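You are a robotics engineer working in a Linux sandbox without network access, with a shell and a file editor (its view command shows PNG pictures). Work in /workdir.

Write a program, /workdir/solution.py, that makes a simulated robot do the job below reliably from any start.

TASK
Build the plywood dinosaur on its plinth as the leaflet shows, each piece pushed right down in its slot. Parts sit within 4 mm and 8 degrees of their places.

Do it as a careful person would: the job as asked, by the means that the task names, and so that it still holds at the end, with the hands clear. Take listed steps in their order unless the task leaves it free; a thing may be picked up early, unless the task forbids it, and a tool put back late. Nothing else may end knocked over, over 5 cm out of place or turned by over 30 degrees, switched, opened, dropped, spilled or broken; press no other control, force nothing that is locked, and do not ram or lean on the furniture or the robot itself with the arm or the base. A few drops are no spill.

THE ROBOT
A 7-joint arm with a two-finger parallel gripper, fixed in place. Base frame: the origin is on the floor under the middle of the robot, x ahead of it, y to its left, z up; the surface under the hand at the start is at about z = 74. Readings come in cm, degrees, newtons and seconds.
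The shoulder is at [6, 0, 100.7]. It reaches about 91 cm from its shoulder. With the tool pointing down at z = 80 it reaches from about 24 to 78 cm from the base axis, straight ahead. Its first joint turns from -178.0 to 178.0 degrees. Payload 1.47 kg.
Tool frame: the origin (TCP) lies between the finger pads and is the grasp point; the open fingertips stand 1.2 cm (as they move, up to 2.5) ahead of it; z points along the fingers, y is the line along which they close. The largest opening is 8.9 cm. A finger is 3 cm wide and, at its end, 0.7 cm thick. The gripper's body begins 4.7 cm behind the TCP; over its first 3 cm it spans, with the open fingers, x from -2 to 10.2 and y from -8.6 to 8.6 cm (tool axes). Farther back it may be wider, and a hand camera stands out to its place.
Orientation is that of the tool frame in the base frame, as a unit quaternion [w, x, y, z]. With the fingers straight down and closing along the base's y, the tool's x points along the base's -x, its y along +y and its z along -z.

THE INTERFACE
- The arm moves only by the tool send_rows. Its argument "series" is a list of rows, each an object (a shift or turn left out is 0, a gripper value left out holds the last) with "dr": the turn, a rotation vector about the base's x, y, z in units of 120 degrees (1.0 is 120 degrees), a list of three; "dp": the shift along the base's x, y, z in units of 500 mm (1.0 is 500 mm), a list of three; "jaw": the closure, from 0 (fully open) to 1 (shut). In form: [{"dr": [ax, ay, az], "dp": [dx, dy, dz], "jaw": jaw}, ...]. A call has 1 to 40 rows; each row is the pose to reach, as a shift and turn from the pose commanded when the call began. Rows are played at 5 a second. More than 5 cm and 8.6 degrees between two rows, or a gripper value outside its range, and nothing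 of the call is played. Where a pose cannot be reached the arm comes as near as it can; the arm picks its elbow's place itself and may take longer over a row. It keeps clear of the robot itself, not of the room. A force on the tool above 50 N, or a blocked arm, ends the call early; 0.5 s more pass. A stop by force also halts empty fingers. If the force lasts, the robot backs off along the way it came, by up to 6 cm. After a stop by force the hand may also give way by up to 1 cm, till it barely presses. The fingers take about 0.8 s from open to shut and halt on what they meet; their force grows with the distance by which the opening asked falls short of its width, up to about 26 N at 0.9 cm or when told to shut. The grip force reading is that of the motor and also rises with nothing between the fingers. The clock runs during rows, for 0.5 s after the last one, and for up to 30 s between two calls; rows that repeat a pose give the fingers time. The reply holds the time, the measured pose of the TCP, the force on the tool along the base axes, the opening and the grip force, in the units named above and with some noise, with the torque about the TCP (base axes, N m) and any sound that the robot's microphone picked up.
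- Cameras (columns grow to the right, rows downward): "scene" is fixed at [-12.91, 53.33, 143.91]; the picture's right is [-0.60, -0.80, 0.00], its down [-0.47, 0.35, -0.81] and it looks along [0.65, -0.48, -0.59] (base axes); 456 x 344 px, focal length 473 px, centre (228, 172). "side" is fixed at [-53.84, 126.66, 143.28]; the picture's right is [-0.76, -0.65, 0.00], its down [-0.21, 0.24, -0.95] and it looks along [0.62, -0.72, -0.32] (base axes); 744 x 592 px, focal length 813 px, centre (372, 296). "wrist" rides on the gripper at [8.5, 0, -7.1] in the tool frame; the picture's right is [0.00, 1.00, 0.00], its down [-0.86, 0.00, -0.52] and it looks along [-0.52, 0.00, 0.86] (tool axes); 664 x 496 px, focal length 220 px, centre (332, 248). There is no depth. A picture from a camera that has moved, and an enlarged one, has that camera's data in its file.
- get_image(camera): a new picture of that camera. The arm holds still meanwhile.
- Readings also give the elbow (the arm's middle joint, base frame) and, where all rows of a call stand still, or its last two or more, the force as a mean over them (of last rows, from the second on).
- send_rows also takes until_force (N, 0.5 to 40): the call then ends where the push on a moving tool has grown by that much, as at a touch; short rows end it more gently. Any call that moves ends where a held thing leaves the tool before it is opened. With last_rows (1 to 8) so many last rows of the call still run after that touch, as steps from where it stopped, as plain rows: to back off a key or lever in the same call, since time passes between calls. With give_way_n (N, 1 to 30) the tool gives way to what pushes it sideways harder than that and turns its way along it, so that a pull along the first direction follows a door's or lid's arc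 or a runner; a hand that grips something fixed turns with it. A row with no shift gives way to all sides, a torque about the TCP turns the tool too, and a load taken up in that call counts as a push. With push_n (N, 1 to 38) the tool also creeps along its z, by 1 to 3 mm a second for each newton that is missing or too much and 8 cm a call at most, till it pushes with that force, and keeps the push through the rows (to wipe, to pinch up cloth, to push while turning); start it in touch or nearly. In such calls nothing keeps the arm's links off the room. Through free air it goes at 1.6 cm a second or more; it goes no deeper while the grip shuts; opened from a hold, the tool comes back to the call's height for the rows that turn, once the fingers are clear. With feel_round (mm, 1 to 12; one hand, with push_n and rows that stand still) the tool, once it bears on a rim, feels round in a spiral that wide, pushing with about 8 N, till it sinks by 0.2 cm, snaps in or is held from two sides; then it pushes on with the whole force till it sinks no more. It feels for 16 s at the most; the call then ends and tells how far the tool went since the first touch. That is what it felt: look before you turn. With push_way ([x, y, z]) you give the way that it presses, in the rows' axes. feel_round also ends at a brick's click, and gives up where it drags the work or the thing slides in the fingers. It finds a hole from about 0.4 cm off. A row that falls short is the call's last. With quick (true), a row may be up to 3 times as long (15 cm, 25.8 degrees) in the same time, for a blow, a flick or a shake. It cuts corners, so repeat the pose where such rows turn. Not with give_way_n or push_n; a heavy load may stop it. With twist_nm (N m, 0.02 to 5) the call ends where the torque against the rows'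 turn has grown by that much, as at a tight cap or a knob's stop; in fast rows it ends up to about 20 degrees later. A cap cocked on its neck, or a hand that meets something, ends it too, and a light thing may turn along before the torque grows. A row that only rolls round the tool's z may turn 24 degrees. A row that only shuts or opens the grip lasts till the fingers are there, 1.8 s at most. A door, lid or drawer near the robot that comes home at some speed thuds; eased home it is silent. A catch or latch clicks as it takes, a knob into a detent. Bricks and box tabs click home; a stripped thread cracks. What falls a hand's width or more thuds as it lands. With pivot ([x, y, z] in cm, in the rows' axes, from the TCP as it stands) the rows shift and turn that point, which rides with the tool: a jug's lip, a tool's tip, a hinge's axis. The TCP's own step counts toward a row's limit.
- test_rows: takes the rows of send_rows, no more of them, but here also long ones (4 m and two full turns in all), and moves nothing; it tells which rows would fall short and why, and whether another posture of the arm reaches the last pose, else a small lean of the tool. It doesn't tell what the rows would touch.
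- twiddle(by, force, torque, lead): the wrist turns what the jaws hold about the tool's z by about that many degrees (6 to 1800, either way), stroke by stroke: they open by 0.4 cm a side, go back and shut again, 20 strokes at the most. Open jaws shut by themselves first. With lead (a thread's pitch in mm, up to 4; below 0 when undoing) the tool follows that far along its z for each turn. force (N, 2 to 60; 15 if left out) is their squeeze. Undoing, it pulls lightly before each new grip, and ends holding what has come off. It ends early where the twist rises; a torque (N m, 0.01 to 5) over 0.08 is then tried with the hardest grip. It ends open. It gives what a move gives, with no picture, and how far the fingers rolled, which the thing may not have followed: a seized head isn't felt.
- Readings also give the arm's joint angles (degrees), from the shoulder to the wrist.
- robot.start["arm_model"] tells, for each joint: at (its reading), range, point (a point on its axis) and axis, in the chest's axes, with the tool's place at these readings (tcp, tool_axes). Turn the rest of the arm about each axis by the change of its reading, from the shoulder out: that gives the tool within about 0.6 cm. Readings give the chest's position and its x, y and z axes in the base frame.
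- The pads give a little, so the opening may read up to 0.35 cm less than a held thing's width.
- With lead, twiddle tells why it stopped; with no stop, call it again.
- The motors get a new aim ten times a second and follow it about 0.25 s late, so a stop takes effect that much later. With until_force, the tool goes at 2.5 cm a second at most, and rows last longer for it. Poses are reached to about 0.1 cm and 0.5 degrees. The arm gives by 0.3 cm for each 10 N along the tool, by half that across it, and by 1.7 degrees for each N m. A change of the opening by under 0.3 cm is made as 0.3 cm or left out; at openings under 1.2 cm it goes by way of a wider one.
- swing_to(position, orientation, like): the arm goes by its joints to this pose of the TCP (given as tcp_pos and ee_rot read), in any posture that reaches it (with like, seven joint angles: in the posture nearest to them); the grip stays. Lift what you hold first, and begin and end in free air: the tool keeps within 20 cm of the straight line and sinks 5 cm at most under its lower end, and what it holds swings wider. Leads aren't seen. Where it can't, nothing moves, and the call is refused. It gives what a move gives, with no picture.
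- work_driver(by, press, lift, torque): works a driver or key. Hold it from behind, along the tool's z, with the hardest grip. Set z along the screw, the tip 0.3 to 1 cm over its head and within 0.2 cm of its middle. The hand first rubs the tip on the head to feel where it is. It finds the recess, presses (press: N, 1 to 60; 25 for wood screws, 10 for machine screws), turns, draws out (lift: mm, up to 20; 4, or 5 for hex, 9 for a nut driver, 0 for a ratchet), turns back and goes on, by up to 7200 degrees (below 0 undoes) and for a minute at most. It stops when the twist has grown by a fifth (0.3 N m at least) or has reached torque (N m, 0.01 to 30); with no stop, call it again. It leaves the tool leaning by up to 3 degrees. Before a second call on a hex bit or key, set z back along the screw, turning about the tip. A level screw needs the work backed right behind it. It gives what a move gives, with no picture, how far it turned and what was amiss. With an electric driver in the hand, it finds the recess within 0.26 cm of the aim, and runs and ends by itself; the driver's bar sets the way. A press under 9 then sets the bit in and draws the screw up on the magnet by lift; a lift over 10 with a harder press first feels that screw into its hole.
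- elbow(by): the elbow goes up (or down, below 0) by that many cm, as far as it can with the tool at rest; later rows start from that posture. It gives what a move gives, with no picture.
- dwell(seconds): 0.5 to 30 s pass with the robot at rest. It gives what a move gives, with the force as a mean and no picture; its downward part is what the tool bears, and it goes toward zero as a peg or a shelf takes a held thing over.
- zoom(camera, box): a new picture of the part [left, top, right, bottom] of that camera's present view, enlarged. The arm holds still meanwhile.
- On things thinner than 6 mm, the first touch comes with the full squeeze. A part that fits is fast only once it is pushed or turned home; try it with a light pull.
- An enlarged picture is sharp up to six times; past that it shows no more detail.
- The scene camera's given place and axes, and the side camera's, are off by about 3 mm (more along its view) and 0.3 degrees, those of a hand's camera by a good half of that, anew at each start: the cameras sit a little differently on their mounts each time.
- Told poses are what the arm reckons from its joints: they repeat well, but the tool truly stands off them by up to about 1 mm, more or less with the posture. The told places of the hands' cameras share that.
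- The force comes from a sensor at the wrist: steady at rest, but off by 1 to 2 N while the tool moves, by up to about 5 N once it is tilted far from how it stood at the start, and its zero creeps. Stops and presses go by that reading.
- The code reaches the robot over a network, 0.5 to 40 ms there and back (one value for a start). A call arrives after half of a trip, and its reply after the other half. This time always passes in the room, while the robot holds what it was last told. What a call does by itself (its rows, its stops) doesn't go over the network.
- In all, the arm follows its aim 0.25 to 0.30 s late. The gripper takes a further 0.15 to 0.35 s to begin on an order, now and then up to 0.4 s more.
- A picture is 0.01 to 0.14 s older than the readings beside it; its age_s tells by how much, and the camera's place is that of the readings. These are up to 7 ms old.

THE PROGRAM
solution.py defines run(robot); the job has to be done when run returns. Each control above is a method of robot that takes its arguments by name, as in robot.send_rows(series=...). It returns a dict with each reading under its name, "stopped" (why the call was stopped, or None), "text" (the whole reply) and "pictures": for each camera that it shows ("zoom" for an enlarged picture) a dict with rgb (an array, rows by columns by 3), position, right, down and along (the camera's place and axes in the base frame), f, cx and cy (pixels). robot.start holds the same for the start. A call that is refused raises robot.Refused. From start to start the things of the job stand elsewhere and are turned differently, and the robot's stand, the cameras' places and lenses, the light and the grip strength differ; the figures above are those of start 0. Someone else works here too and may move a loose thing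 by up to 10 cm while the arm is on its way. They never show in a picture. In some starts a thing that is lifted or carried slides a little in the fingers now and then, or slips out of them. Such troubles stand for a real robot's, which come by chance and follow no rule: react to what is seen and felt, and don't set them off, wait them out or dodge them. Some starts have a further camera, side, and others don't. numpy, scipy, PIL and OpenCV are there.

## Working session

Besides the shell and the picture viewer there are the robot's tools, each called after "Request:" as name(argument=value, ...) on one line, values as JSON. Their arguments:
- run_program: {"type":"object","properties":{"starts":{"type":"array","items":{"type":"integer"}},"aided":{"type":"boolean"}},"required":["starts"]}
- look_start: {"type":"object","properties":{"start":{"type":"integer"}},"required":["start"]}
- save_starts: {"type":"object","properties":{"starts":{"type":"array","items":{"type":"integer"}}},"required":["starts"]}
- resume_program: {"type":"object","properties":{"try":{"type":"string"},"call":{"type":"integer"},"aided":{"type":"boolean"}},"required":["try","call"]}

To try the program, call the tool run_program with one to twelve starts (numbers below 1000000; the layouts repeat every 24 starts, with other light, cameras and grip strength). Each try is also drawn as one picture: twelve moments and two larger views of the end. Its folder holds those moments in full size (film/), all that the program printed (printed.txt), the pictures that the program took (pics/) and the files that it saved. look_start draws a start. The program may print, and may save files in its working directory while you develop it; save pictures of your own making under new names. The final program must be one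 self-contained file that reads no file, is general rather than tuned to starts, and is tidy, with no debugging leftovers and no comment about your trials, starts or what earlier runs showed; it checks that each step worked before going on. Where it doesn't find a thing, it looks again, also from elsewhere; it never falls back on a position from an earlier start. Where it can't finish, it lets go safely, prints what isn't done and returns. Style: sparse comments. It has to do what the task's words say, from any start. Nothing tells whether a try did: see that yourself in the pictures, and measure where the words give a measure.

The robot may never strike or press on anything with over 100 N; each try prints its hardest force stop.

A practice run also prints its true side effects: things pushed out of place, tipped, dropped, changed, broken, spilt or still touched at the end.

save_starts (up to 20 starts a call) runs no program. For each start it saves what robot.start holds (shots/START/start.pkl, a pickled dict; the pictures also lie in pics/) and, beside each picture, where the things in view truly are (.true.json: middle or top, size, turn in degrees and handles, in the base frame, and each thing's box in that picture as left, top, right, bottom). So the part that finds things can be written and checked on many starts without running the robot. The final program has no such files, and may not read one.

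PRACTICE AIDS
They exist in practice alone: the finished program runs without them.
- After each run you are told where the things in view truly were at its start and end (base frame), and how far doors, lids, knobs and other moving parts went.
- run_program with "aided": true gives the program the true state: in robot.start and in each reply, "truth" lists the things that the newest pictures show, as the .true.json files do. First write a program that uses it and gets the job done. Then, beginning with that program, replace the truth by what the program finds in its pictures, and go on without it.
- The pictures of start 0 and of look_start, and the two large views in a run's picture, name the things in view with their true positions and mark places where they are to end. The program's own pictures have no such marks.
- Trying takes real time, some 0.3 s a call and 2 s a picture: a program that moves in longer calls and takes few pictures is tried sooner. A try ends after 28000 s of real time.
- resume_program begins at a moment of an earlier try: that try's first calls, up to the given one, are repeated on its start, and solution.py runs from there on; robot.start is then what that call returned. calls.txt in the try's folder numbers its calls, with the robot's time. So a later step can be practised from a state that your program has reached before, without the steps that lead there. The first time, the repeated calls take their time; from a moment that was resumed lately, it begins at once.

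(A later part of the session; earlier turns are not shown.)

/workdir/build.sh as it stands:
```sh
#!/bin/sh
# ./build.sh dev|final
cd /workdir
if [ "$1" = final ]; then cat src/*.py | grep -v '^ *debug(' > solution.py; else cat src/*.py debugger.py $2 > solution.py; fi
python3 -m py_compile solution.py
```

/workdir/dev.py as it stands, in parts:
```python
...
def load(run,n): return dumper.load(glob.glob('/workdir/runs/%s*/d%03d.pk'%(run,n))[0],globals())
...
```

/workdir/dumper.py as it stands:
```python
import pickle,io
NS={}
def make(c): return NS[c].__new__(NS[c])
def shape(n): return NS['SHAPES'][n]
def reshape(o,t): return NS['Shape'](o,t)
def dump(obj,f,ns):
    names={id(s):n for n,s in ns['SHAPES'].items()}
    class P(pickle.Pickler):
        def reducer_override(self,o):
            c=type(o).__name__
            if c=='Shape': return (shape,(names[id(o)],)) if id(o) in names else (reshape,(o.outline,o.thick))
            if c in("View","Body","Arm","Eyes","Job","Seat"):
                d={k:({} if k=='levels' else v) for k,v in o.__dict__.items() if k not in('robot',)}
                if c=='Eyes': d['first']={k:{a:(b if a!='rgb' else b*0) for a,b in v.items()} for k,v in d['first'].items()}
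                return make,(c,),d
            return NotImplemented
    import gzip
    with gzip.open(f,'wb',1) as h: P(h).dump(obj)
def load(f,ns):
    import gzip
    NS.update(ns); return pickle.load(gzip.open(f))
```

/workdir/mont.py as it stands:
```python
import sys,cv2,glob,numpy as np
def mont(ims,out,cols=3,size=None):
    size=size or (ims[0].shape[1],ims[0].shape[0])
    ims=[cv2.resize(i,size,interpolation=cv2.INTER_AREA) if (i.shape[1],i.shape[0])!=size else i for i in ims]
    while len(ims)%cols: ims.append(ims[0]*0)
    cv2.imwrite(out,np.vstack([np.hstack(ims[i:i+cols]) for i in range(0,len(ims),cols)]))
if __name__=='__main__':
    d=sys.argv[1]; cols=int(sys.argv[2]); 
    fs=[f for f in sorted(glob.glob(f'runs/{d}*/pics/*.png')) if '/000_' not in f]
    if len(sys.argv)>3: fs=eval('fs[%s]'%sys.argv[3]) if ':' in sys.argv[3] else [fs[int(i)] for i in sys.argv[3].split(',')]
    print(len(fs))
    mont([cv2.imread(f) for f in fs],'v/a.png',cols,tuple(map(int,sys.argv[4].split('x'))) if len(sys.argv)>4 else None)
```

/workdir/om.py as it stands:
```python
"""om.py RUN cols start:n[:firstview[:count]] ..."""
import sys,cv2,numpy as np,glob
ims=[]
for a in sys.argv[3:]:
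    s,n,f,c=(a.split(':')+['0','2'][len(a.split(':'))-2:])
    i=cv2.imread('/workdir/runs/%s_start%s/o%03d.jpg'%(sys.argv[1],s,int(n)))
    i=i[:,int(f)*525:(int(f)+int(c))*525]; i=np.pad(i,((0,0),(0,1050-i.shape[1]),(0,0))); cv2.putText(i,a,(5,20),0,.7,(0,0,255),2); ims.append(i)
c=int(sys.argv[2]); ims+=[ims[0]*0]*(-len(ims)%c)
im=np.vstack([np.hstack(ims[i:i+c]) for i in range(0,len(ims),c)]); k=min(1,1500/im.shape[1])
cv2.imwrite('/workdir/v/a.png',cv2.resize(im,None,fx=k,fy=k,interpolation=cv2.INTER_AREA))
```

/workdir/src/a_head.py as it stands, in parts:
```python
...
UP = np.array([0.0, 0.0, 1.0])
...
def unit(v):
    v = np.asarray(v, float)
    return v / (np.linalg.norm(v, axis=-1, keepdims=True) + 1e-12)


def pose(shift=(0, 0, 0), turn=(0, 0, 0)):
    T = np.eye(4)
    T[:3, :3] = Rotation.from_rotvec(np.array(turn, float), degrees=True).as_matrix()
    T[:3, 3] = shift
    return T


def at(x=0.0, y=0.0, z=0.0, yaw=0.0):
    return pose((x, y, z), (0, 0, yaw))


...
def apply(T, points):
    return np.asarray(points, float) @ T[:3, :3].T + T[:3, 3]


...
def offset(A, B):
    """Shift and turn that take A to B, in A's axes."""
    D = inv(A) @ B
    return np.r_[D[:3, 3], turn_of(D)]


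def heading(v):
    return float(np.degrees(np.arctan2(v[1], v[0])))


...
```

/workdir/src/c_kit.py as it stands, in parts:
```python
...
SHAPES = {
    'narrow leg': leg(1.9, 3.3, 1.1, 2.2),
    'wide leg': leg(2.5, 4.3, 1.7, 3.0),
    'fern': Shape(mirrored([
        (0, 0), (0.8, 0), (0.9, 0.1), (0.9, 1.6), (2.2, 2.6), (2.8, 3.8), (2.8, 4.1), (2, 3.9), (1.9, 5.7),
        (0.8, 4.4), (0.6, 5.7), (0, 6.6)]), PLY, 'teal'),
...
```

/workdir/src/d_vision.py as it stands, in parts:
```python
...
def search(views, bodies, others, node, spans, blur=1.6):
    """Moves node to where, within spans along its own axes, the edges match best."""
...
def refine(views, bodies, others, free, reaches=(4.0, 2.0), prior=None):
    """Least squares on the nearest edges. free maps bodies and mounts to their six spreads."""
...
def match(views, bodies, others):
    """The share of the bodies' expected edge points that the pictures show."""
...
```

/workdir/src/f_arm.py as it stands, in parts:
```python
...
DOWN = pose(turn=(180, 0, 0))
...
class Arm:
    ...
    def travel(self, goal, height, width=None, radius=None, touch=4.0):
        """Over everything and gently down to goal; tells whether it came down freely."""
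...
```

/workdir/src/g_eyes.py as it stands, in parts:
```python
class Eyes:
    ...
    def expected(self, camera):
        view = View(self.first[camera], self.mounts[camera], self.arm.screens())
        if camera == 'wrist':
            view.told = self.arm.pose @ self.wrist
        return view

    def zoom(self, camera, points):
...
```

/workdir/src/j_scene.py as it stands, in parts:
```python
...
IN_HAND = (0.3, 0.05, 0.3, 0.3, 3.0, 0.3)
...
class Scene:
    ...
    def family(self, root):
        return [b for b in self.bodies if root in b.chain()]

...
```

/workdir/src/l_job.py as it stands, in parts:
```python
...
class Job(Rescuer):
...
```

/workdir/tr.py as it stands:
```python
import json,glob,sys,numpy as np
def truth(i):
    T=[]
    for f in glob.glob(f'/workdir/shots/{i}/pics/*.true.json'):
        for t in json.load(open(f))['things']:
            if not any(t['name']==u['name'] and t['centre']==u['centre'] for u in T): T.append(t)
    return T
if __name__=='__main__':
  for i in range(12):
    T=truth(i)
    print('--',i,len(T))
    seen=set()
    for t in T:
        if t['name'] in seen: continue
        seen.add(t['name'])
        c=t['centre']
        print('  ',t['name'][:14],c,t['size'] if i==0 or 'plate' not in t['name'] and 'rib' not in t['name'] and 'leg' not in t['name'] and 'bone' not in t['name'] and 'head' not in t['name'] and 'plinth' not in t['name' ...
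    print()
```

```bash
cd /workdir; awk '$1>=130 && $1<=160' runs/033_start149/log.txt | cut -c1-230; echo; awk '$1>=350 && $1<=412' runs/033_start179/log.txt | cut -c1-230
```

```text
  130 play 1 {} None off [ 0.    0.   -0.04] F [-0.2  0.2  0.2] w 3.4 None 
  131 play 1 {} 4.79375 off [ 0.    0.   -0.05] F [-0.3 -0.2  0. ] w 4.81 None 
  132 play 2 {'until_force': 4} None off [-0.02 -0.03  0.01] F [-0.1  0.   0.2] w 4.81 None 
  133 play 3 {} None off [-0.01 -0.02  0.04] F [-0.6  0.  -0.1] w 4.81 None 
  135   either [0.75] 
  135   spot [ 0.04  0.   -0.01  0.03  0.2  -0.02] [0.66 0.83 0.88 0.91 0.66 0.83 0.88 0.91] [024]
  135 rescue 4.027465665126297 None 
  135 SCOOP head 52 1.35 [ 0. -0. -1.] [ 39.64  66.06  78.21  53.39 -38.03  -0.03   0.  ] 
  136 play 10 {} 5.616576615148905 off [ 0.03 -0.03  0.01] F [-0.1 -0.1  0.2] w 5.59 None 
  137 play 17 {'until_force': 4.0} None off [0.02 0.09 0.01] F [-0.4 -0.1  0.1] w 5.59 None 
  139   either [0.61, 0.51] 
  139   spot [ 0.06 -0.05 -0.09 -0.01 -1.32  0.41] [0.45 0.82 0.87 0.87 0.45 0.82 0.87 0.87] [025]
  140 play 5 {'until_force': 3} None off [-0.05 -0.11  0.02] F [-0.5 -0.4  0.2] w 5.59 None 
  141 play 9 {'until_force': 2} None off [-0.01  0.01  0.  ] F [-0.1 -0.5  0.1] w 5.59 None 
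  142 play 9 {'until_force': 3} None off [ 0.02 -0.03 -0.01] F [-0.8 -0.4 -0.1] w 5.59 None 
  143 play 1 {} 0 off [0.   0.04 0.05] F [-0.6 -0.1  2.3] w 3.77 None 
  144 play 7 {} None off [ 0.    0.   -0.03] F [-0.5 -0.5 -0.6] w 3.74 None 
  145 play 1 {} 5.616576615148905 off [ 0.01  0.01 -0.02] F [-0.5 -0.4  0.1] w 5.55 None 
  146 play 5 {'until_force': 4} None off [ 0.04  0.02 -0.04] F [-0.2 -0.6  0. ] w 5.55 None 
  147 play 3 {} None off [ 0.01  0.02 -0.08] F [-0.1 -0.4 -0.2] w 5.55 None 
  148 play 13 {} 2.6 off [-0.01 -0.   -0.02] F [-0.4 -0.6 -0.2] w 2.55 None 
  152 play 14 {} 2.6 off [0.1  0.06 0.01] F [-0.3 -0.1 -0.1] w 2.55 None 
  154 play 13 {} 2.6 off [-0.04 -0.   -0.03] F [-0.6 -0.1  0.3] w 2.55 None 
  155   FOUND 0.55 [23.42 38.38 76.63] [-0. -0.  1.] [026]
  155 rescue 4.431226769085292 None 
  155 SCOOP head 52 1.35 [ 0. -0. -1.] [  40.55   66.68   78.21 -125.73   38.     -0.      0.  ] 
  156 play 8 {} 5.616576615148905 off [-0.05 -0.05 -0.  ] F [-0.6 -0.5  0.1] w 5.55 None 
  157 play 17 {'until_force': 4.0} None off [0.05 0.01 2.71] F [-0.2  0.  -0.1] w 5.55 None 
  158 ELBOW [-5.4, -30.3, 79.6, 161.8, -31.8, -4.1, 171.1] 
  159 play 13 {} None off [ 0.01 -0.03  0.03] F [-0.2 -0.5 -0.1] w 5.55 None 
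  160 ELBOW [44.9, -8.0, 20.0, 106.8, 2.7, 81.0, 123.0] 

  350 play 3 {} None off [0.06 0.02 0.  ] F [ 0.4 -0.2 -0.2] w 5.44 None 
  352   either [0.86] 
  352   spot [ 0.   -0.02 -0.01 -0.    0.08  0.19] [0.75 0.95 0.83 0.83 0.75 0.95 0.83 0.83] [063]
  352 rescue 4.237112878913251 None 
  352 SCOOP orange plate 52 1.35 [ 0. -0. -1.] [  53.68   81.15   77.87 -119.05   38.     -0.2     0.  ] 
  353 play 21 {} 3.6024827507503026 off [0.09 0.06 0.01] F [ 0.2 -0.3  0.1] w 3.56 None 
  354 play 21 {'until_force': 4.0} None off [-0.04 -0.04  4.89] F [ 0.1 -0.1  0.1] w 3.56 None 
  355 play 13 {} 2.6 off [-0.69  0.61  0.14] F [ 0.6 -0.1 -0.1] w 2.56 None 
  356 play 5 {} None off [ 2.3   6.84 -0.64] F [0.3 0.  0. ] w 2.56 None 
  357 ELBOW [175.8, -17.2, -92.9, 97.4, -18.1, 77.4, 97.1] 
  358 UNWOUND [73.5, -7.5, -1.1, 106.7, -0.2, 80.8, 84.0] 
  359 play 4 {} 2.6 off [-0.   -0.06 -0.06] F [0.4 0.  0. ] w 2.56 None 
  363 play 14 {} 2.6 off [-0.04  0.04  0.04] F [ 0.5 -0.2  0. ] w 2.56 None 
  365 play 12 {} 2.6 off [ 0.01 -0.05  0.04] F [ 0.3 -0.3 -0.1] w 2.56 None 
  366   FOUND 0.90 [16.48 55.88 76.25] [ 0. -0. -1.] [064]
  366 rescue 4.40582113304478 None 
  366 SCOOP orange plate 45 1.35 [ 0. -0. -1.] [  53.22   81.41   77.75 -119.23   45.     -0.      0.  ] 
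  367 play 27 {} 3.0985281374238567 off [ 0.    0.05 -0.02] F [ 0.3 -0.2  0.1] w 3.04 None 
  368 play 21 {'until_force': 4.0} None off [-0.01  0.04 10.54] F [ 0.3 -0.2 -0.1] w 3.04 None 
  369 ELBOW [-13.6, -24.2, 93.2, 139.2, -47.5, 0.8, 173.7] 
  370 play 12 {} None off [ 0.02 -0.01 -0.01] F [ 0.3 -0.2 -0.2] w 3.04 None 
  371 ELBOW [44.8, -9.4, 33.5, 106.9, 5.0, 80.8, 115.3] 
  372 UNWOUND [78.2, -7.6, 2.9, 106.9, 0.6, 80.7, 119.0] 
  373 play 5 {} 2.6 off [-0.01  0.02  0.06] F [ 0.5  0.  -0.1] w 2.56 None 
  377 play 13 {} 2.6 off [-0.01  0.02 -0.03] F [ 0.2 -0.3 -0.2] w 2.56 None 
  379 play 13 {} 2.6 off [-0.07 -0.08  0.04] F [ 0.2  0.1 -0.3] w 2.56 None 
  380   FOUND 0.76 [16.47 55.87 76.25] [ 0. -0. -1.] [065]
  380 rescue 4.901490166406406 None 
  380 SCOOP orange plate 45 1.35 [ 0. -0. -1.] [  52.96   80.94   77.75 -118.71   45.     -0.      0.  ] 
  381 play 27 {} 3.0985281374238567 off [ 0.06  0.02 -0.08] F [ 0.1 -0.3  0. ] w 3.04 None 
  382 play 21 {'until_force': 4.0} None off [ 0.04  0.03 10.96] F [ 0.  -0.2  0. ] w 3.04 None 
  383 ELBOW [-11.4, -24.5, 91.0, 140.4, -42.3, 0.4, 168.4] 
  384 play 12 {} None off [-0.05 -0.05  0.05] F [ 0.1 -0.1 -0.2] w 3.04 None 
  385 ELBOW [45.2, -9.3, 32.6, 106.8, 5.0, 81.0, 114.6] 
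  386 UNWOUND [78.6, -7.6, 2.1, 106.8, 0.2, 80.8, 118.6] 
  387 play 5 {} 2.6 off [-0.07  0.04 -0.04] F [ 0.1 -0.1 -0.2] w 2.56 None 
  391 play 14 {} 2.6 off [0.06 0.02 0.05] F [0.3 0.  0.2] w 2.56 None 
  393 play 12 {} 2.6 off [-0.06 -0.02 -0.01] F [ 0.3 -0.2  0. ] w 2.56 None 
  394   FOUND 0.86 [16.47 55.89 76.25] [ 0. -0. -1.] [066]
  394 rescue 4.825504797163036 None 
  394 SCOOP orange plate 45 1.35 [ 0. -0. -1.] [  52.98   80.96   77.75 -118.96   45.     -0.      0.  ] 
  395 play 27 {} 3.0985281374238567 off [-0.03 -0.05 -0.01] F [-0.1 -0.3 -0.1] w 3.04 None 
  396 play 21 {'until_force': 4.0} None off [ 0.06 -0.03 10.3 ] F [ 0.2 -0.4  0. ] w 3.04 None 
  397 ELBOW [-13.9, -24.2, 92.9, 139.5, -49.1, 0.6, 174.9] 
  398 play 12 {} None off [-0.02  0.01  0.01] F [ 0.1 -0.4 -0.1] w 3.04 None 
  399 ELBOW [44.6, -9.3, 33.3, 106.9, 5.0, 80.9, 114.7] 
  400 UNWOUND [72.8, -7.8, 7.4, 107.0, 1.2, 80.7, 117.9] 
  401 play 5 {} 2.6 off [ 0.08 -0.01 -0.06] F [ 0.3 -0.3 -0.2] w 2.56 None 
  405 play 14 {} 2.6 off [-0.03  0.06  0.12] F [ 0.1 -0.4  0. ] w 2.56 None 
  407 play 12 {} 2.6 off [ 0.01 -0.06 -0.04] F [ 0.1 -0.2  0. ] w 2.56 None 
  408   FOUND 0.81 [16.49 55.87 76.24] [ 0. -0. -1.] [067]
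  408 rescue 5.453946660448153 4.11575631961774 
  408 SCOOP orange plate 35 1.35 [ 0.17 -0.   -0.98] [  52.37   80.85   77.57 -108.86   55.     -0.      0.  ] 
  409 play 26 {} 2.577744929839982 off [-0.12  0.04 -0.  ] F [ 0.1 -0.1  0.2] w 2.56 None 
  410 play 22 {'until_force': 4.0} None off [ 0.06  0.02 -0.02] F [ 0.2 -0.2  0.4] w 2.56 None 
  412   either [0.9] 
  412   spot [ 0.04 -0.03 -0.01 -0.08 -0.1   0.18] [0.89 0.89 0.64 0.6  0.89 0.89 0.64 0.6 ] [068]
```

```bash
cd /workdir; cat t18.py t16.py; python3 om.py 033 2 149:25:0:2 149:26:0:2 179:63:0:2 179:64:0:2 150:23:0:2 150:27:0:2
```

```text
from dev import *
src=open('t16.py').read(); exec(src[src.index('def render'):src.index("if __name__")])
def fresh(job):
    for b in job.bodies: b.shape=SHAPES[b.name]
    return job
def last(run):
    f=sorted(glob.glob('/workdir/runs/%s*/d*.pk'%run))[-1]; return fresh(dumper.load(f,globals())[0]),f[-6:-3]
if __name__=='__main__':
    ims=[]
    for r in sys.argv[1:]:
        job,n=last(r)
        for b in job.bodies:
            if b.parent is not None and b.loose:
                ims.append(pair(job,b,'%s %s %s r%.0f'%(r[-3:],n,b.name[:8],job.arm.polar(at(*b.middle)@DOWN)[0])))
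    sheet(ims)
from t11 import *
def render(job,piece,eye,size=330,span=26):
    c=piece.middle; z=unit(c-eye); x=unit(np.cross(z,UP+[1e-3,0,0])); y=np.cross(z,x)
    im=np.full((size,size,3),200,np.uint8); faces=[]
    col=dict(blue=(170,140,110),green=(50,120,60),rack=(70,100,150),birch=(130,170,200),leg=(40,70,110),yellow=(30,190,210),orange=(30,110,220),red=(40,40,170),teal=(130,130,20),print=(240,240,240))
    P=[];Cs=[]
    for b in job.bodies:
        p=b.shape.face_points(0.09 if b.shape.thick<2 else 0.11); T=b.world
        w=apply(T,p[:,:3]); k=np.linalg.norm(w-c,axis=1)<span
        n=p[k,3:]@T[:3,:3].T; sh=0.6+0.4*np.abs(n@unit([.3,.5,1]))
        P.append(w[k]); Cs.append(sh[:,None]*np.array((255,0,255) if b is piece else col[b.shape.colour]))
    P=np.vstack(P)-c;Cs=np.vstack(Cs); o=np.argsort(-P@z)
    u=(np.c_[P@x,P@y][o]*size/span+size/2).astype(int); k=np.all((u>=0)&(u<size-1),1); u=u[k]; Cs=Cs[o][k]
    idx=np.full((size,size),-1)
    for a in (0,1):
        for b in (0,1): np.maximum.at(idx,(u[:,1]+a,u[:,0]+b),np.arange(len(u)))
    im[idx>=0]=Cs[idx[idx>=0]]
    return im
def pair(job,piece,label,size=250):
    out=unit((piece.middle-job.arm.shoulder)*[1,1,0])
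    a=render(job,piece,piece.middle+100*UP-out,size); b=render(job,piece,piece.middle+35*UP-out*80+np.cross(UP,out)*40,size)
    cv2.putText(a,label,(3,14),0,.5,(0,0,255),1); return np.hstack([a,b])
def sheet(ims,cols=3):
    ims+=[ims[0]*0]*(-len(ims)%cols)
    cv2.imwrite('v/a.png',np.vstack([np.hstack(ims[i:i+cols]) for i in range(0,len(ims),cols)]))
if __name__=='__main__':
    ims=[]
    for k in ks:
        job,piece,seat,m,_=setup(k); ims.append(pair(job,piece,'%d %s'%(k,piece.name)))
    sheet(ims)
```

View /workdir/v/a.png

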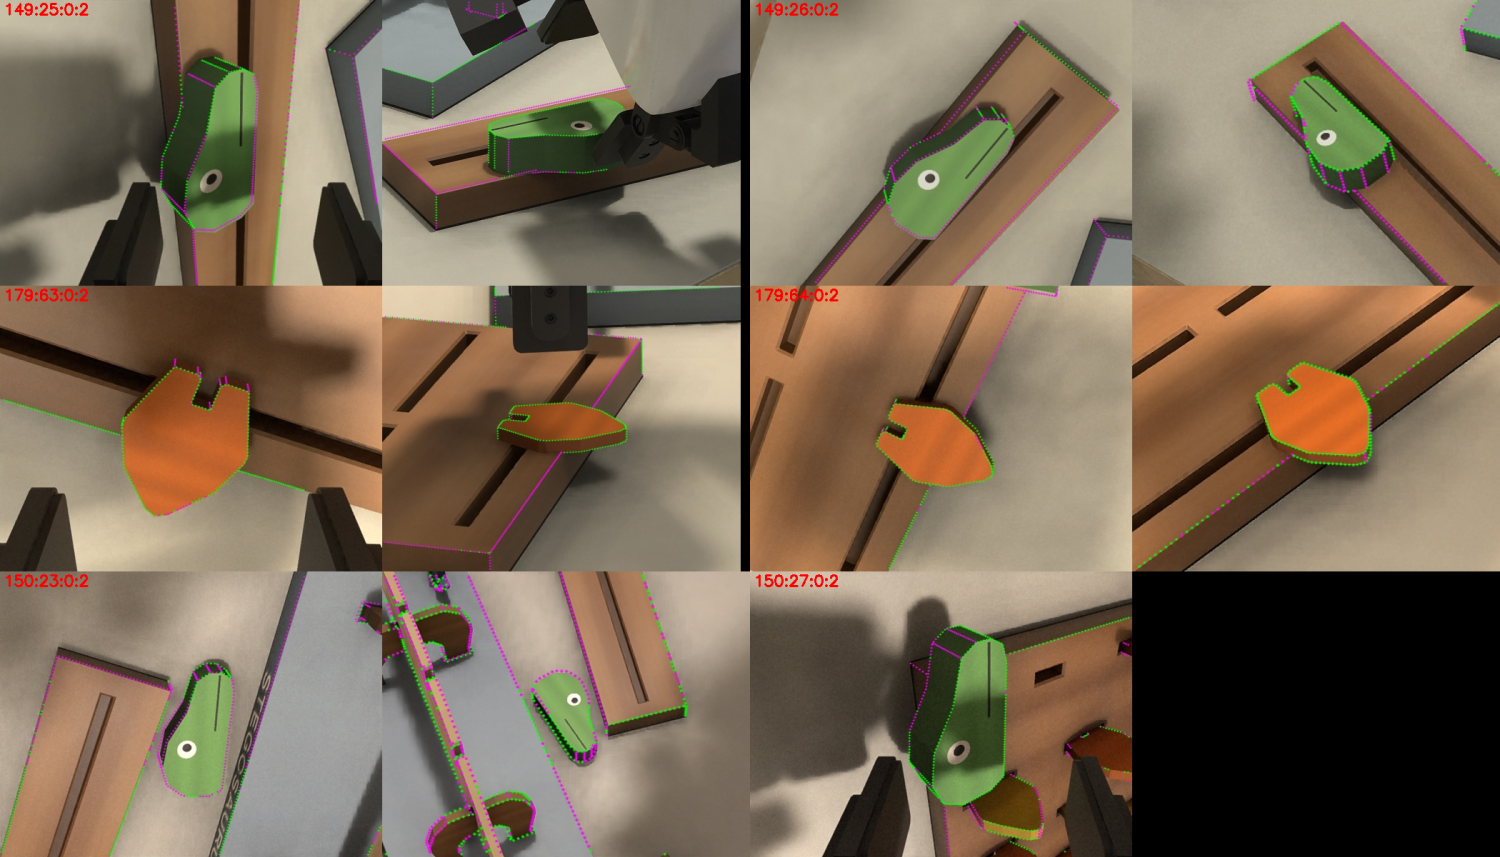

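```bash
cd /workdir; grep -n "fit hold" runs/033_start150/log.txt | tail -12 | cut -c1-250;  grep -n "fit hold" runs/033_start149/log.txt | tail -8 | cut -c1-250; python3 om.py 033 2 150:28:0:2 150:29:0:2 150:30:0:2 149:38:0:2 148:67:0:2 148:68:0:2
```

```text
137:   72   fit hold [-0.04 -0.06 -0.05  0.4  -0.21 -0.34] root [-0.09  0.01  0.1   0.26] piece [0. 0. 0. 0. 0. 0.] [0.79 0.82 0.52 0.77 0.83 0.81 0.77 0.82] [014]
148:   81   fit hold [0. 0. 0. 0. 0. 0.] root [ 0.06 -0.02  0.02 -0.03] piece [ 0.02  0.03  0.02  0.02 -0.18 -0.17] [0.74 0.87 0.71 0.8  0.76 0.86 0.69 0.83] [015]
157:   85   fit hold [0. 0. 0. 0. 0. 0.] root [-0.01  0.05  0.02  0.01] piece [ 0.08  0.01  0.04  0.04 -0.02 -0.02] [0.85 0.81 0.72 0.9  0.84 0.85 0.64 0.9 ] [017]
165:   93   fit hold [ 0.   -0.03 -0.03 -0.01  0.3  -0.25] root [ 0.08  0.06 -0.05 -0.03] piece [0. 0. 0. 0. 0. 0.] [0.74 0.9  0.62 0.89 0.77 0.86 0.75 0.86] [018]
176:  102   fit hold [0. 0. 0. 0. 0. 0.] root [-0.01  0.03  0.    0.06] piece [-0.05  0.03  0.03 -0.09 -0.05 -0.2 ] [0.81 0.9  0.67 0.9  0.79 0.86 0.71 0.85] [019]
185:  106   fit hold [0. 0. 0. 0. 0. 0.] root [ 0.05 -0.04  0.07  0.34] piece [ 0.05 -0.04  0.07 -0.01 -0.    0.34] [0.81 0.74 0.93 0.87 0.81 0.74 0.93 0.87] [021]
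216:  141   fit hold [ 0.04 -0.05 -0.09 -0.13 -0.4   0.18] root [-0.01  0.01 -0.01  0.01] piece [0. 0. 0. 0. 0. 0.] [0.83 0.69 0.81 0.77 0.87 0.93 0.38 0.92] [025]
241:  162   fit hold [ 0.11 -0.01 -0.14  0.4   2.   -0.95] root [-0.03 -0.02  0.   -0.32] piece [0. 0. 0. 0. 0. 0.] [0.32 0.37 0.82 0.91 0.8  0.88 0.69 0.84] [028]
244:  165   fit hold [-0.01 -0.08 -0.01  0.44 -0.68 -0.98] root [ 0.02 -0.02 -0.01 -0.01] piece [0. 0. 0. 0. 0. 0.] [0.45 0.4  0.8  0.9  0.72 0.89 0.63 0.83] [029]
267:  180   fit hold [ 0.   -0.   -0.    0.38  0.09 -0.35] root [-0.02 -0.    0.   -0.02] piece [0. 0. 0. 0. 0. 0.] [0.51 0.41 0.8  0.91 0.81 0.89 0.65 0.82] [030]
290:  195   fit hold [ 0.   -0.01 -0.02  0.22  0.09  0.13] root [-0.    0.01 -0.01  0.01] piece [0. 0. 0. 0. 0. 0.] [0.57 0.46 0.82 0.92 0.78 0.87 0.74 0.82] [031]
313:  210   fit hold [ 0.03  0.01 -0.    0.24  0.3   0.32] root [0.01 0.02 0.03 0.03] piece [0. 0. 0. 0. 0. 0.] [0.57 0.51 0.8  0.93 0.76 0.86 0.73 0.83] [032]
339:  274   fit hold [ 0.11 -0.05 -0.1   0.47 -0.35 -0.13] root [-0.04  0.14  0.03 -0.63] piece [0. 0. 0. 0. 0. 0.] [0.72 0.77 0.85 0.9  0.89 0.93 0.39 0.8 ] [039]
394:  329   fit hold [ 0.15 -0.07 -0.07  0.04 -0.02 -0.02] root [-0.01  0.05 -0.01 -0.33] piece [0. 0. 0. 0. 0. 0.] [0.79 0.77 0.88 0.86 0.9  0.96 0.37 0.79] [045]
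419:  351   fit hold [ 0.54  0.03 -0.55  0.15 -1.53 -0.44] root [ 0.02 -0.04 -0.01 -0.26] piece [0. 0. 0. 0. 0. 0.] [0.32 0.17 0.75 0.74 0.83 0.88 0.48 0.88] [048]
422:  354   fit hold [-0.23  0.03  0.35  0.31 17.67 -0.51] root [-0.03 -0.01 -0.01 -0.01] piece [0. 0. 0. 0. 0. 0.] [0.47 0.2  0.83 0.86 0.76 0.89 0.55 0.88] [049]
425:  357   fit hold [-0.45  0.02  0.04  0.06 -0.41 -0.1 ] root [-0.03  0.03  0.04  0.12] piece [0. 0. 0. 0. 0. 0.] [0.45 0.35 0.84 0.88 0.72 0.91 0.62 0.83] [050]
453:  375   fit hold [-0.07 -0.01 -0.05 -0.2  -0.26  0.43] root [ 0.   -0.01 -0.   -0.03] piece [0. 0. 0. 0. 0. 0.] [0.52 0.41 0.8  0.91 0.74 0.91 0.64 0.84] [051]
476:  390   fit hold [ 0.07  0.02  0.03 -0.02 -0.09  0.08] root [0.03 0.02 0.02 0.  ] piece [0. 0. 0. 0. 0. 0.] [0.46 0.41 0.85 0.92 0.8  0.9  0.65 0.84] [052]
504:  408   fit hold [ 0.05  0.02 -0.01  0.07  0.17  0.08] root [ 0.    0.05 -0.01  0.  ] piece [0. 0. 0. 0. 0. 0.] [0.46 0.42 0.85 0.91 0.81 0.9  0.59 0.84] [053]
```

View /workdir/v/a.png

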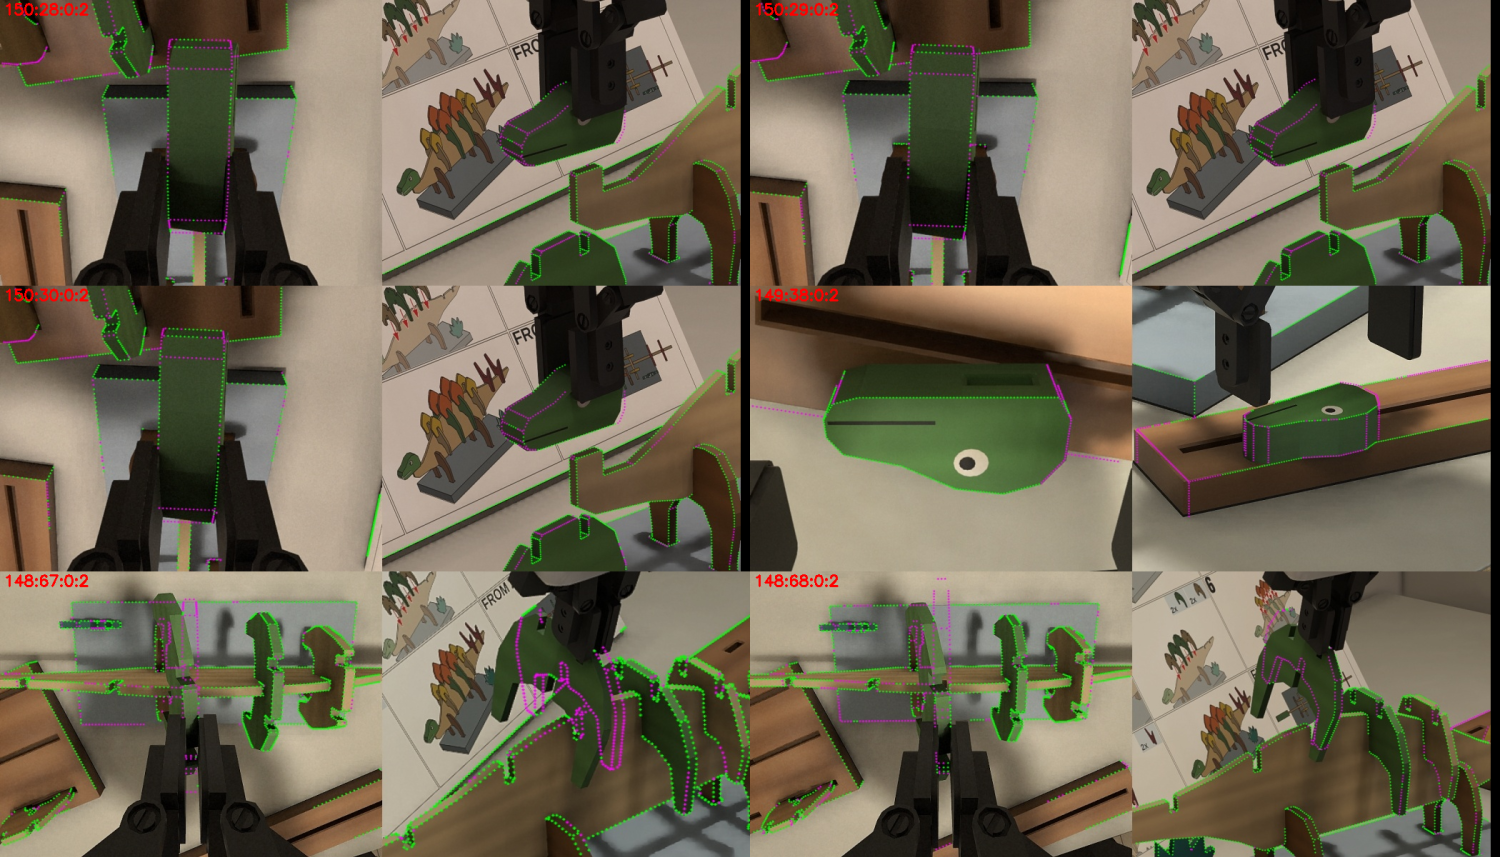

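```bash
cd /workdir; for s in runs/0{2[7-9],3}*; do awk -v s=$s '/SCOOP/{k=1;n=$3" "$4" "$5} k&&/play 1 \{\} 0 off/{k=2; w=$(NF-1); c=0; next} k==2&&/play/{c++; if(c==1)w2=$(NF-1); if(c==3){print s,n,w,w2,$(NF-1); k=0}}' $s/log.txt; done | cut -c1-120
```

```text
runs/028_start24 fern 0 2.3 0.61 0.61 0.61
runs/028_start7 wide leg 52 1.72 0.6 0.6
runs/028_start7 yellow plate 52 1.52 0.6 0.6
runs/031_start101 orange plate 0 0.61 0.61 0.61
runs/031_start96 orange plate 0 0.61 0.61 0.61
runs/033_start148 narrow leg 0 0.59 0.59 0.59
runs/033_start148 head 0 1.35 1.87 1.87 1.87
runs/033_start148 small rib 52 1.87 0.59 0.59
runs/033_start148 large rib 52 0.0 0.0 3.59
runs/033_start148 large rib 52 1.56 0.59 0.59
runs/033_start148 large rib 52 1.17 0.59 0.59
runs/033_start149 head 52 1.35 3.77 3.74 5.55
runs/033_start149 head 52 1.35 3.66 3.66 5.62
runs/033_start149 head 52 1.35 3.63 3.63 5.59
runs/033_start149 head 52 1.35 3.74 3.63 5.59
runs/033_start149 head 52 1.35 2.52 1.96 1.96
runs/033_start150 head 52 1.35 2.48 1.96 1.96
runs/033_start175 backbone 0 2.3 0.6 0.6 0.6
runs/033_start175 yellow plate 0 0.6 0.6 0.6
runs/033_start176 yellow plate 0 0.61 0.61 0.61
runs/033_start176 tail spikes 52 1.43 0.61 0.61
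runs/033_start177 orange plate 0 0.6 0.6 0.6
runs/033_start177 orange plate 52 0.0 0.0 3.6
runs/033_start177 orange plate 52 1.64 0.6 0.6
runs/033_start178 yellow plate 52 1.48 0.59 0.59
runs/033_start178 orange plate 0 0.59 0.59 0.59
runs/033_start178 orange plate 52 1.68 0.59 0.59
runs/033_start178 tail spikes 0 0.59 0.59 0.59
runs/033_start178 tail spikes 52 5.35 5.35 5.35
runs/033_start178 tail spikes 52 1.48 0.59 measured
runs/033_start179 orange plate 35 1.12 0.59 measured
runs/033_start192 narrow leg 52 1.72 0.6 0.6
runs/033_start192 fern 52 1.35 1.72 0.6 0.6
runs/033_start192 backbone 0 2.3 0.6 0.6 0.6
runs/033_start192 head 0 1.35 1.88 1.88 1.88
runs/033_start193 wide leg 52 1.77 0.6 0.6
runs/033_start194 narrow leg 0 0.59 0.59 0.59
runs/033_start194 fern 0 2.3 0.59 0.59 0.59
runs/033_start194 head 0 1.35 1.89 1.89 1.89awk: fatal: cannot open file `runs/030_start83/log.txt' for reading: No such file or directory
```

```bash
cd /workdir; cp -r src src_old_033; cat > t21.py <<'E'
from dev import *
import time
def trial(job,views,spans,blur,turn,spreads,start):
    node=job.hold; group=job.family(node)
    node.local=start@pose(turn=(0,turn,0))
    if any(spans): search(views,group,job.bodies,node,spans,blur)
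    refine(views,group,job.bodies,{node:spreads},(3*blur,4,2))
    return [match(v,group,job.bodies) for v in (views,views[:1],views[1:])],offset(start,node.local)
LOOSE=(0.3,0.1,0.3,3,3,3)
T=[((0,)*6,2.0,0,IN_HAND),((.5,0,.5,0,5,0),2.5,0,IN_HAND),((1.5,0,3.2,0,14,0),4,0,IN_HAND),((1.5,0,3.2,0,14,0),4,25,IN_HAND),((1.5,0,3.2,0,14,0),4,-25,IN_HAND),
   ((0,)*6,3.0,0,LOOSE),((.6,0,.6,9,8,9),4,0,LOOSE),((1,0,1,12,14,12),5,0,LOOSE)]
if __name__=='__main__':
  for a in sys.argv[1:]:
    r,n=a.split(':'); job,views,root=load(r,int(n)); start=job.hold.local
    for b in job.bodies: b.shape=SHAPES[b.name]
    print(a,job.family(job.hold)[0].name)
    for t in T:
        t0=time.time(); m,o=trial(job,views,*t,start); print('  ',np.array(m),o,'%.1fs'%(time.time()-t0))
E
python3 t21.py 033_start150:28 033_start149:48 033_start148:67; grep -n "fit hold" runs/033_start179/log.txt | tail -9 | cut -c1-250
```

```text
033_start150:28 head
   [0.33 0.29 0.37] [ 0.11  0.   -0.15  0.2   2.17 -0.51] 0.1s
   [0.33 0.3  0.36] [ 0.11  0.   -0.15  0.2   2.17 -0.53] 0.1s
   [0.32 0.28 0.35] [ 0.11 -0.   -0.14  0.27  2.11 -0.62] 0.1s
   [0.2  0.32 0.1 ] [ 0.51 -0.04 -0.48  0.2  10.64 -0.66] 0.1s
   [0.23 0.3  0.16] [ -0.68  -0.02  -0.33  -0.24 -26.9    0.47] 0.1s
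   [0.62 0.51 0.73] [ 0.17 -0.04 -0.26  8.36  2.77  0.38] 0.1s
   [0.63 0.49 0.77] [ 0.18 -0.03 -0.27  9.19  2.72  0.38] 0.1s
   [0.61 0.47 0.76] [ 0.2  -0.03 -0.28  9.43  2.53  0.02] 0.2s
033_start149:48 head
   [0.15 0.23 0.06] [ 0.02  0.07  0.02  0.15  0.69 -0.5 ] 0.0s
   [0.24 0.32 0.14] [ 0.52  0.03 -0.53  0.12 -1.39 -0.34] 0.1s
   [0.24 0.3  0.17] [ -0.15   0.03  -0.97  -0.12 -10.43   0.05] 0.1s
   [0.24 0.28 0.2 ] [ 0.47  0.06 -0.67  0.13 21.06 -0.73] 0.1s
   [0.22 0.35 0.09] [ -0.41   0.02  -1.41  -0.19 -20.34   0.27] 0.1s
   [0.19 0.26 0.09] [ 0.02  0.11  0.07 -4.5   1.36 -2.1 ] 0.0s
   [0.29 0.38 0.17] [ 0.26 -0.01  0.17 10.78 -0.29  3.67] 0.1s
   [0.68 0.58 0.8 ] [ 0.34 -0.04 -0.19 12.2  14.52  1.24] 0.2s
033_start148:67 large rib
   [0.14 0.21 0.1 ] [0.06 0.01 0.07 0.02 0.08 0.  ] 0.0s
   [0.16 0.16 0.15] [ 0.28  0.01  0.18 -0.02 -1.64  0.05] 0.1s
   [0.17 0.2  0.16] [ 0.75  0.01 -0.55  0.03 -4.75  0.31] 0.1s
   [0.24 0.28 0.18] [ 1.05  0.07  3.17 -0.14 12.86 -0.33] 0.1s
   [0.23 0.25 0.21] [  0.74   0.05   1.77  -0.05 -33.52  -0.16] 0.1s
   [0.16 0.22 0.12] [ 0.05  0.01  0.04 -0.57 -0.37 -0.07] 0.0s
   [0.84 0.82 0.84] [ 0.21 -0.03 -0.75 13.1  -8.16  4.07] 0.1s
   [0.41 0.23 0.57] [ 0.47 -0.05 -1.    9.74 -9.91  4.88] 0.1s
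571:  462   fit hold [0. 0. 0. 0. 0. 0.] root [ 0.03 -0.06  0.01 -0.04] piece [ 0.01  0.   -0.   -0.04 -0.04 -0.01] [0.92 0.75 0.79 0.88 0.85 0.9  0.85 0.86] [075]
579:  470   fit hold [-0.15 -0.1  -0.56  0.14 -2.75  0.01] root [-0.03 -0.02  0.01 -0.1 ] piece [0. 0. 0. 0. 0. 0.] [0.78 0.8  0.55 0.58 0.79 0.72 0.8  0.78] [076]
582:  473   fit hold [ 0.13  0.03 -0.   -0.01 -3.64  0.23] root [-0.02  0.04 -0.    0.15] piece [0. 0. 0. 0. 0. 0.] [0.79 0.81 0.53 0.62 0.8  0.72 0.76 0.76] [077]
585:  476   fit hold [ 0.09 -0.01 -0.04 -0.45 -5.13  0.21] root [-0.01  0.   -0.03 -0.03] piece [0. 0. 0. 0. 0. 0.] [0.59 0.79 0.49 0.61 0.77 0.7  0.78 0.75] [078]
588:  479   fit hold [ 0.05 -0.    0.   -0.07 -1.43 -0.15] root [-0.08 -0.04  0.01 -0.07] piece [0. 0. 0. 0. 0. 0.] [0.49 0.77 0.55 0.6  0.78 0.77 0.8  0.73] [079]
611:  494   fit hold [-0.04  0.01  0.   -0.18  1.22 -0.05] root [0.04 0.05 0.02 0.02] piece [0. 0. 0. 0. 0. 0.] [0.49 0.8  0.54 0.62 0.78 0.79 0.81 0.73] [080]
634:  509   fit hold [-0.09 -0.02  0.01  0.04  5.17 -0.07] root [-0.02  0.01  0.02  0.07] piece [0. 0. 0. 0. 0. 0.] [0.59 0.8  0.53 0.6  0.77 0.77 0.76 0.73] [081]
637:  512   fit hold [-0.01  0.01  0.02  0.14 -0.65 -0.05] root [ 0.04  0.   -0.01  0.06] piece [0. 0. 0. 0. 0. 0.] [0.68 0.81 0.55 0.61 0.78 0.75 0.8  0.74] [082]
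660:  527   fit hold [ 0.05  0.   -0.02 -0.07  0.83  0.14] root [ 0.02 -0.02 -0.02 -0.01] piece [0. 0. 0. 0. 0. 0.] [0.58 0.8  0.54 0.59 0.79 0.75 0.77 0.74] [083]
```

```bash
cd /workdir; cat t11.py fall.py | head -120; python3 t18.py 033_start175 033_start176 033_start177 033_start178 033_start179 033_start193 033_start194 033_start195
```

```text
from fall import *
import time,os
C=cases(); F=pickle.load(open('v/found.pk','rb')); ks=[int(a) for a in sys.argv[1:]] or range(len(C)+4)
X=[('026_start4',25,23),('026_start29',20,18),('026_start0',15,13),('026_start9',5,3)]
L=pickle.load(open('v/leaflets.pk','rb'))
def setup(k):
    if k>=len(C):
        r,a,b=X[k-len(C)]; job,piece,seat=load(r,a); views=load(r,b)[1]; m=1
    else:
        job,views,piece,centre,T=load(*C[k]); P,m=F[k]
        job.set_loose(piece,P); job.bodies.append(piece)
        seat=[s for s in job.seats if s.piece is None][0]
    run=X[k-len(C)][0] if k>=len(C) else C[k][0]
    g=job.group('leaflet'); g[0].put(job.table,L[int(run.split('start')[1])%24]); job.bodies+=g
    job.rng=np.random.default_rng(0)
    return job,piece,seat,m,views
if __name__=='__main__':
  for k in ks:
    job,piece,seat,m,_=setup(k)
    if m<.35: continue
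    t=time.time(); costs,turns=job.seatable(piece,seat)
    c,sc,i=job.best_scoop(piece,costs); out='r%.0f slope %2.0f%s'%(job.arm.polar(at(*piece.middle)@DOWN)[0],90-np.degrees(np.arcsin(abs(piece.world[2,1]))),' OVER'*int(job.overhung(piece)))
    if sc: out+=' S%.1f a%d'%(c,sc.angle)
    r=job.best_clasp(piece,costs,0)
    if r: out+=' C%.1f w%.1f l%.0f'%(r[0],r[1],np.degrees(np.arccos(min(1,abs(r[2][1,2])))))
    if not sc and not r:
        c,sc,i=job.best_scoop(piece,np.zeros(len(costs)))
        out+=' ANY %.1f'%c
    print(k,piece.name,out,'t%.0f'%(time.time()-t),end=' | ')
from dev import *
import re,os
def cases(pat='02[12]'):
    out=[]
    for d in sorted(glob.glob('/workdir/runs/%s_*'%pat)):
        for l in open(d+'/log.txt'):
            m=re.search(r'FALLEN \[(\d+)\]',l)
            if m: out.append((os.path.basename(d),int(m.group(1))))
    return out
if __name__=='__main__':
    C=cases(); print(len(C))
    ims=[]
    for k,(r,n) in enumerate(C):
        job,views,piece,centre,T=load(r,n)
        v=views[1]; im=np.clip(v.rgb[:,:,::-1]*(175/np.quantile(v.rgb,.9)),0,255).astype('u1').copy()
        im=cv2.resize(im,(320,241),interpolation=cv2.INTER_AREA)
        cv2.putText(im,'%d %s'%(k,piece.name),(3,14),0,.5,(0,0,255),1); ims.append(im)
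        if k==0: print([t for t in T if t['name'].startswith(piece.name)])
    for j in range(0,len(ims),20):
        p=ims[j:j+20]; p+=[p[0]*0]*(-len(p)%5)
        cv2.imwrite('v/f%d.png'%(j//20),np.vstack([np.hstack(p[i:i+5]) for i in range(0,len(p),5)]))
```

View /workdir/v/a.png

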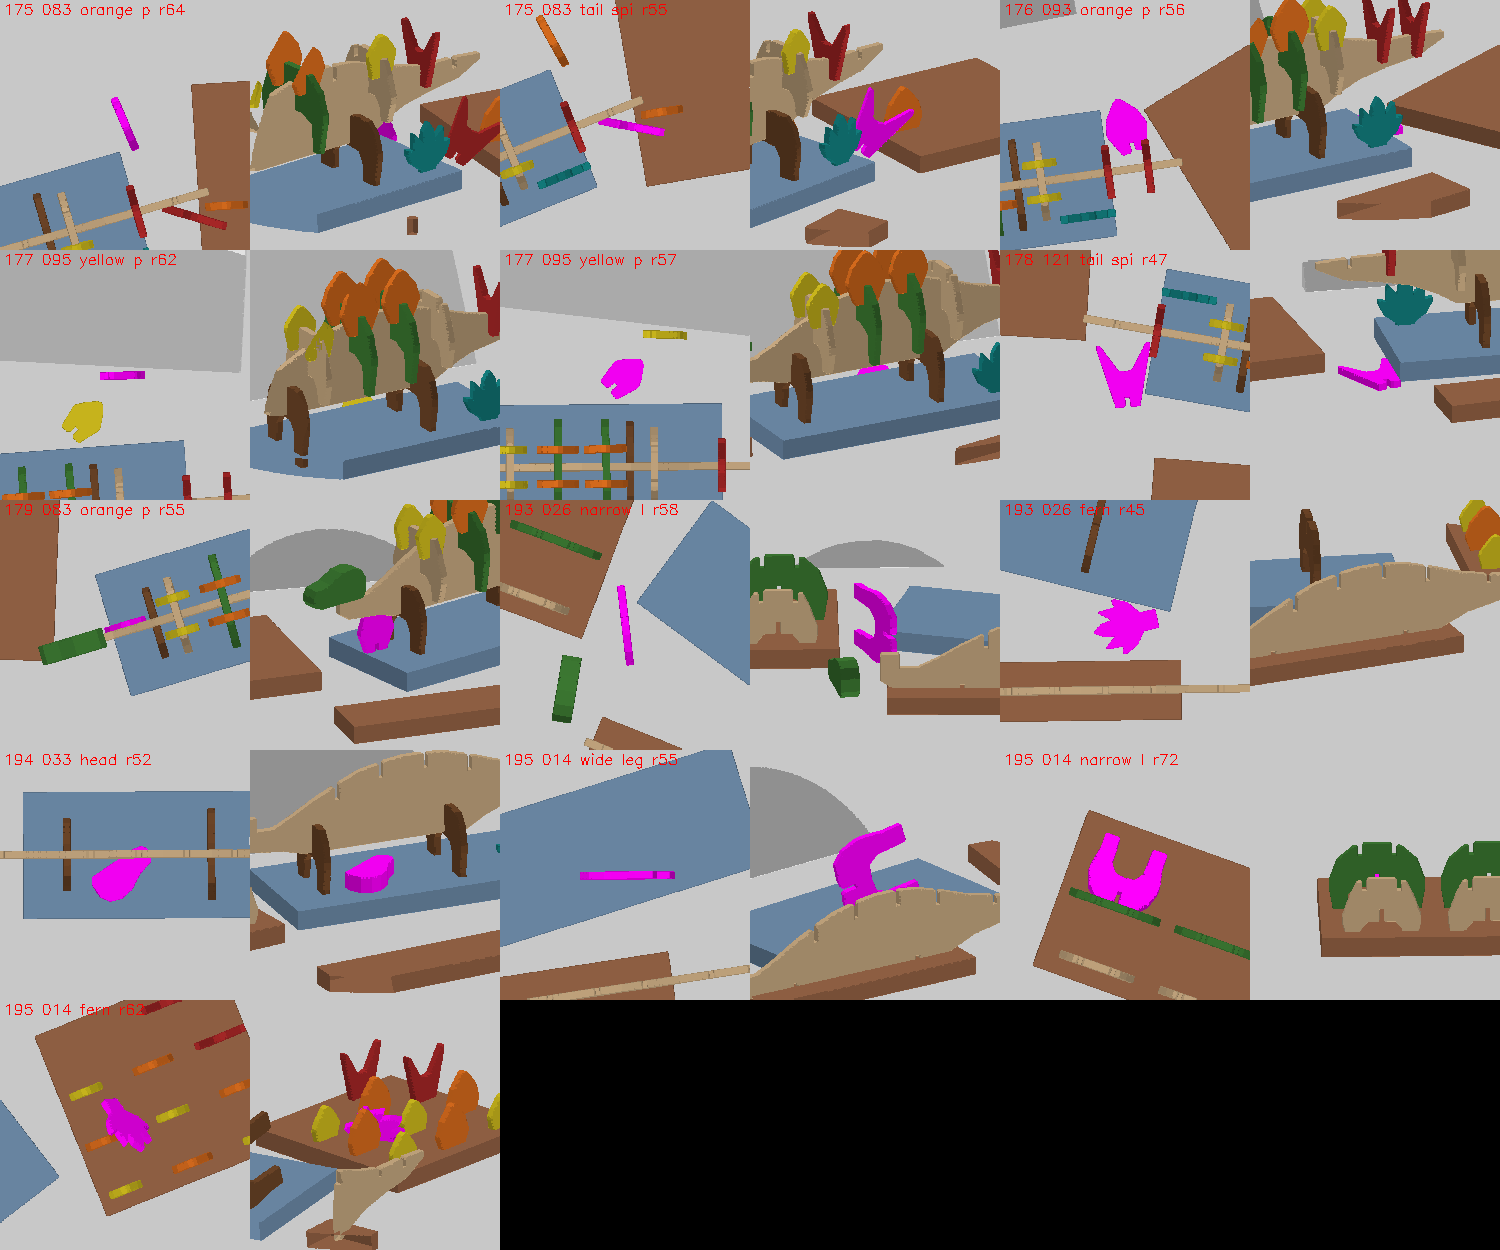

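```bash
cd /workdir; cat > v/m.py <<'E'
def run(robot):
    job = Job(robot); arm = job.arm
    out = []
    for yaw, width in ((0, 2.6), (90, 2.6), (90, 7.0), (-90, 7.0)):
        cam = job.eyes.expected('side').world
        place = np.array([38.0, 22, 104])
        ray = unit(cam[:3, 3] - place - 12 * UP)
        lean = pose(turn=np.degrees(np.arcsin(ray[2])) * unit(np.cross(ray, UP)))
        T = at(*place) @ lean @ at(yaw=heading(ray) - 90 + yaw - 90 * (yaw != 0) * 2 * (yaw > 0) * 0) @ DOWN
        if yaw == 90: T = at(*place) @ lean @ at(yaw=heading(ray)) @ DOWN
        if yaw == -90: T = at(*place) @ lean @ at(yaw=heading(ray) - 180) @ DOWN
        arm.travel(T, 108, width)
        v = job.eyes.zoom('side', apply(arm.pose, [[0, 0, 5], [0, 0, -34], [12, 12, -10], [-12, -12, -10]]))
        out.append((v.rgb, v.told, v.f, v.centre, arm.pose, arm.width, arm.joints))
    _pk.dump(out, open('hand.pk', 'wb'))
E
sh build.sh dev v/m.py
```

```text
(no output)
```

Request:
run_program(starts=[0], aided=true)

```text
start 0: the program ran to its end; ended at 28 s after 12 calls; force stops 0; side effects: none; picture: runs/034_start0/film.png
truly, at the start (base frame, cm): dinosaur plinth middle [53.1, -3.6, 75.0], turned -111.0 degrees; narrow leg piece middle [59.4, 34.3, 78.8], turned -108.0 degrees; wide leg piece middle [55.9, 23.3, 78.8], turned -108.0 degrees; backbone piece middle [30.5, -7.4, 79.4], turned -99.0 degrees; head piece middle [34.3, 21.7, 75.7], turned -84.0 degrees; small rib piece middle [46.8, 37.7, 78.3], turned -108.0 degrees; yellow back plate middle [44.9, -28.6, 77.1], turned -86.0 degrees; yellow back plate middle [50.9, -35.7, 77.1], turned -86.0 degrees; large rib piece middle [53.1, 36.0, 79.0], turned -108.0 degrees; orange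 back plate middle [45.4, -36.1, 77.7], turned -86.0 degrees; orange back plate middle [50.4, -28.2, 77.7], turned -86.0 degrees; large rib piece middle [49.6, 25.0, 79.0], turned -108.0 degrees; orange back plate middle [51.4, -43.2, 77.7], turned -86.0 degrees; orange back plate middle [56.4, -35.3, 77.7], turned -86.0 degrees; small rib piece middle [43.5, 27.2, 78.3], turned -108.0 degrees; yellow back plate middle [46.0, -43.6, 77.1], turned -86.0 degrees
truly, at the end (base frame, cm): dinosaur plinth middle [53.1, -3.6, 75.0], turned -111.0 degrees; narrow leg piece middle [59.4, 34.3, 78.8], turned -108.0 degrees; wide leg piece middle [55.9, 23.3, 78.8], turned -108.0 degrees; backbone piece middle [30.5, -7.4, 79.4], turned -99.0 degrees; head piece middle [34.3, 21.7, 75.7], turned -84.0 degrees; small rib piece middle [46.8, 37.7, 78.3], turned -108.0 degrees; yellow back plate middle [44.9, -28.6, 77.1], turned -86.0 degrees; yellow back plate middle [50.9, -35.7, 77.1], turned -86.0 degrees; large rib piece middle [53.1, 36.0, 79.0], turned -108.0 degrees; orange back plate middle [45.4, -36.1, 77.7], turned -86.0 degrees; orange back plate middle [50.4, -28.2, 77.7], turned -86.0 degrees; large rib piece middle [49.6, 25.0, 79.0], turned -108.0 degrees; orange back plate middle [51.4, -43.2, 77.7], turned -86.0 degrees; orange back plate middle [56.4, -35.3, 77.7], turned -86.0 degrees; small rib piece middle [43.5, 27.2, 78.3], turned -108.0 degrees; yellow back plate middle [46.0, -43.6, 77.1], turned -86.0 degrees
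```

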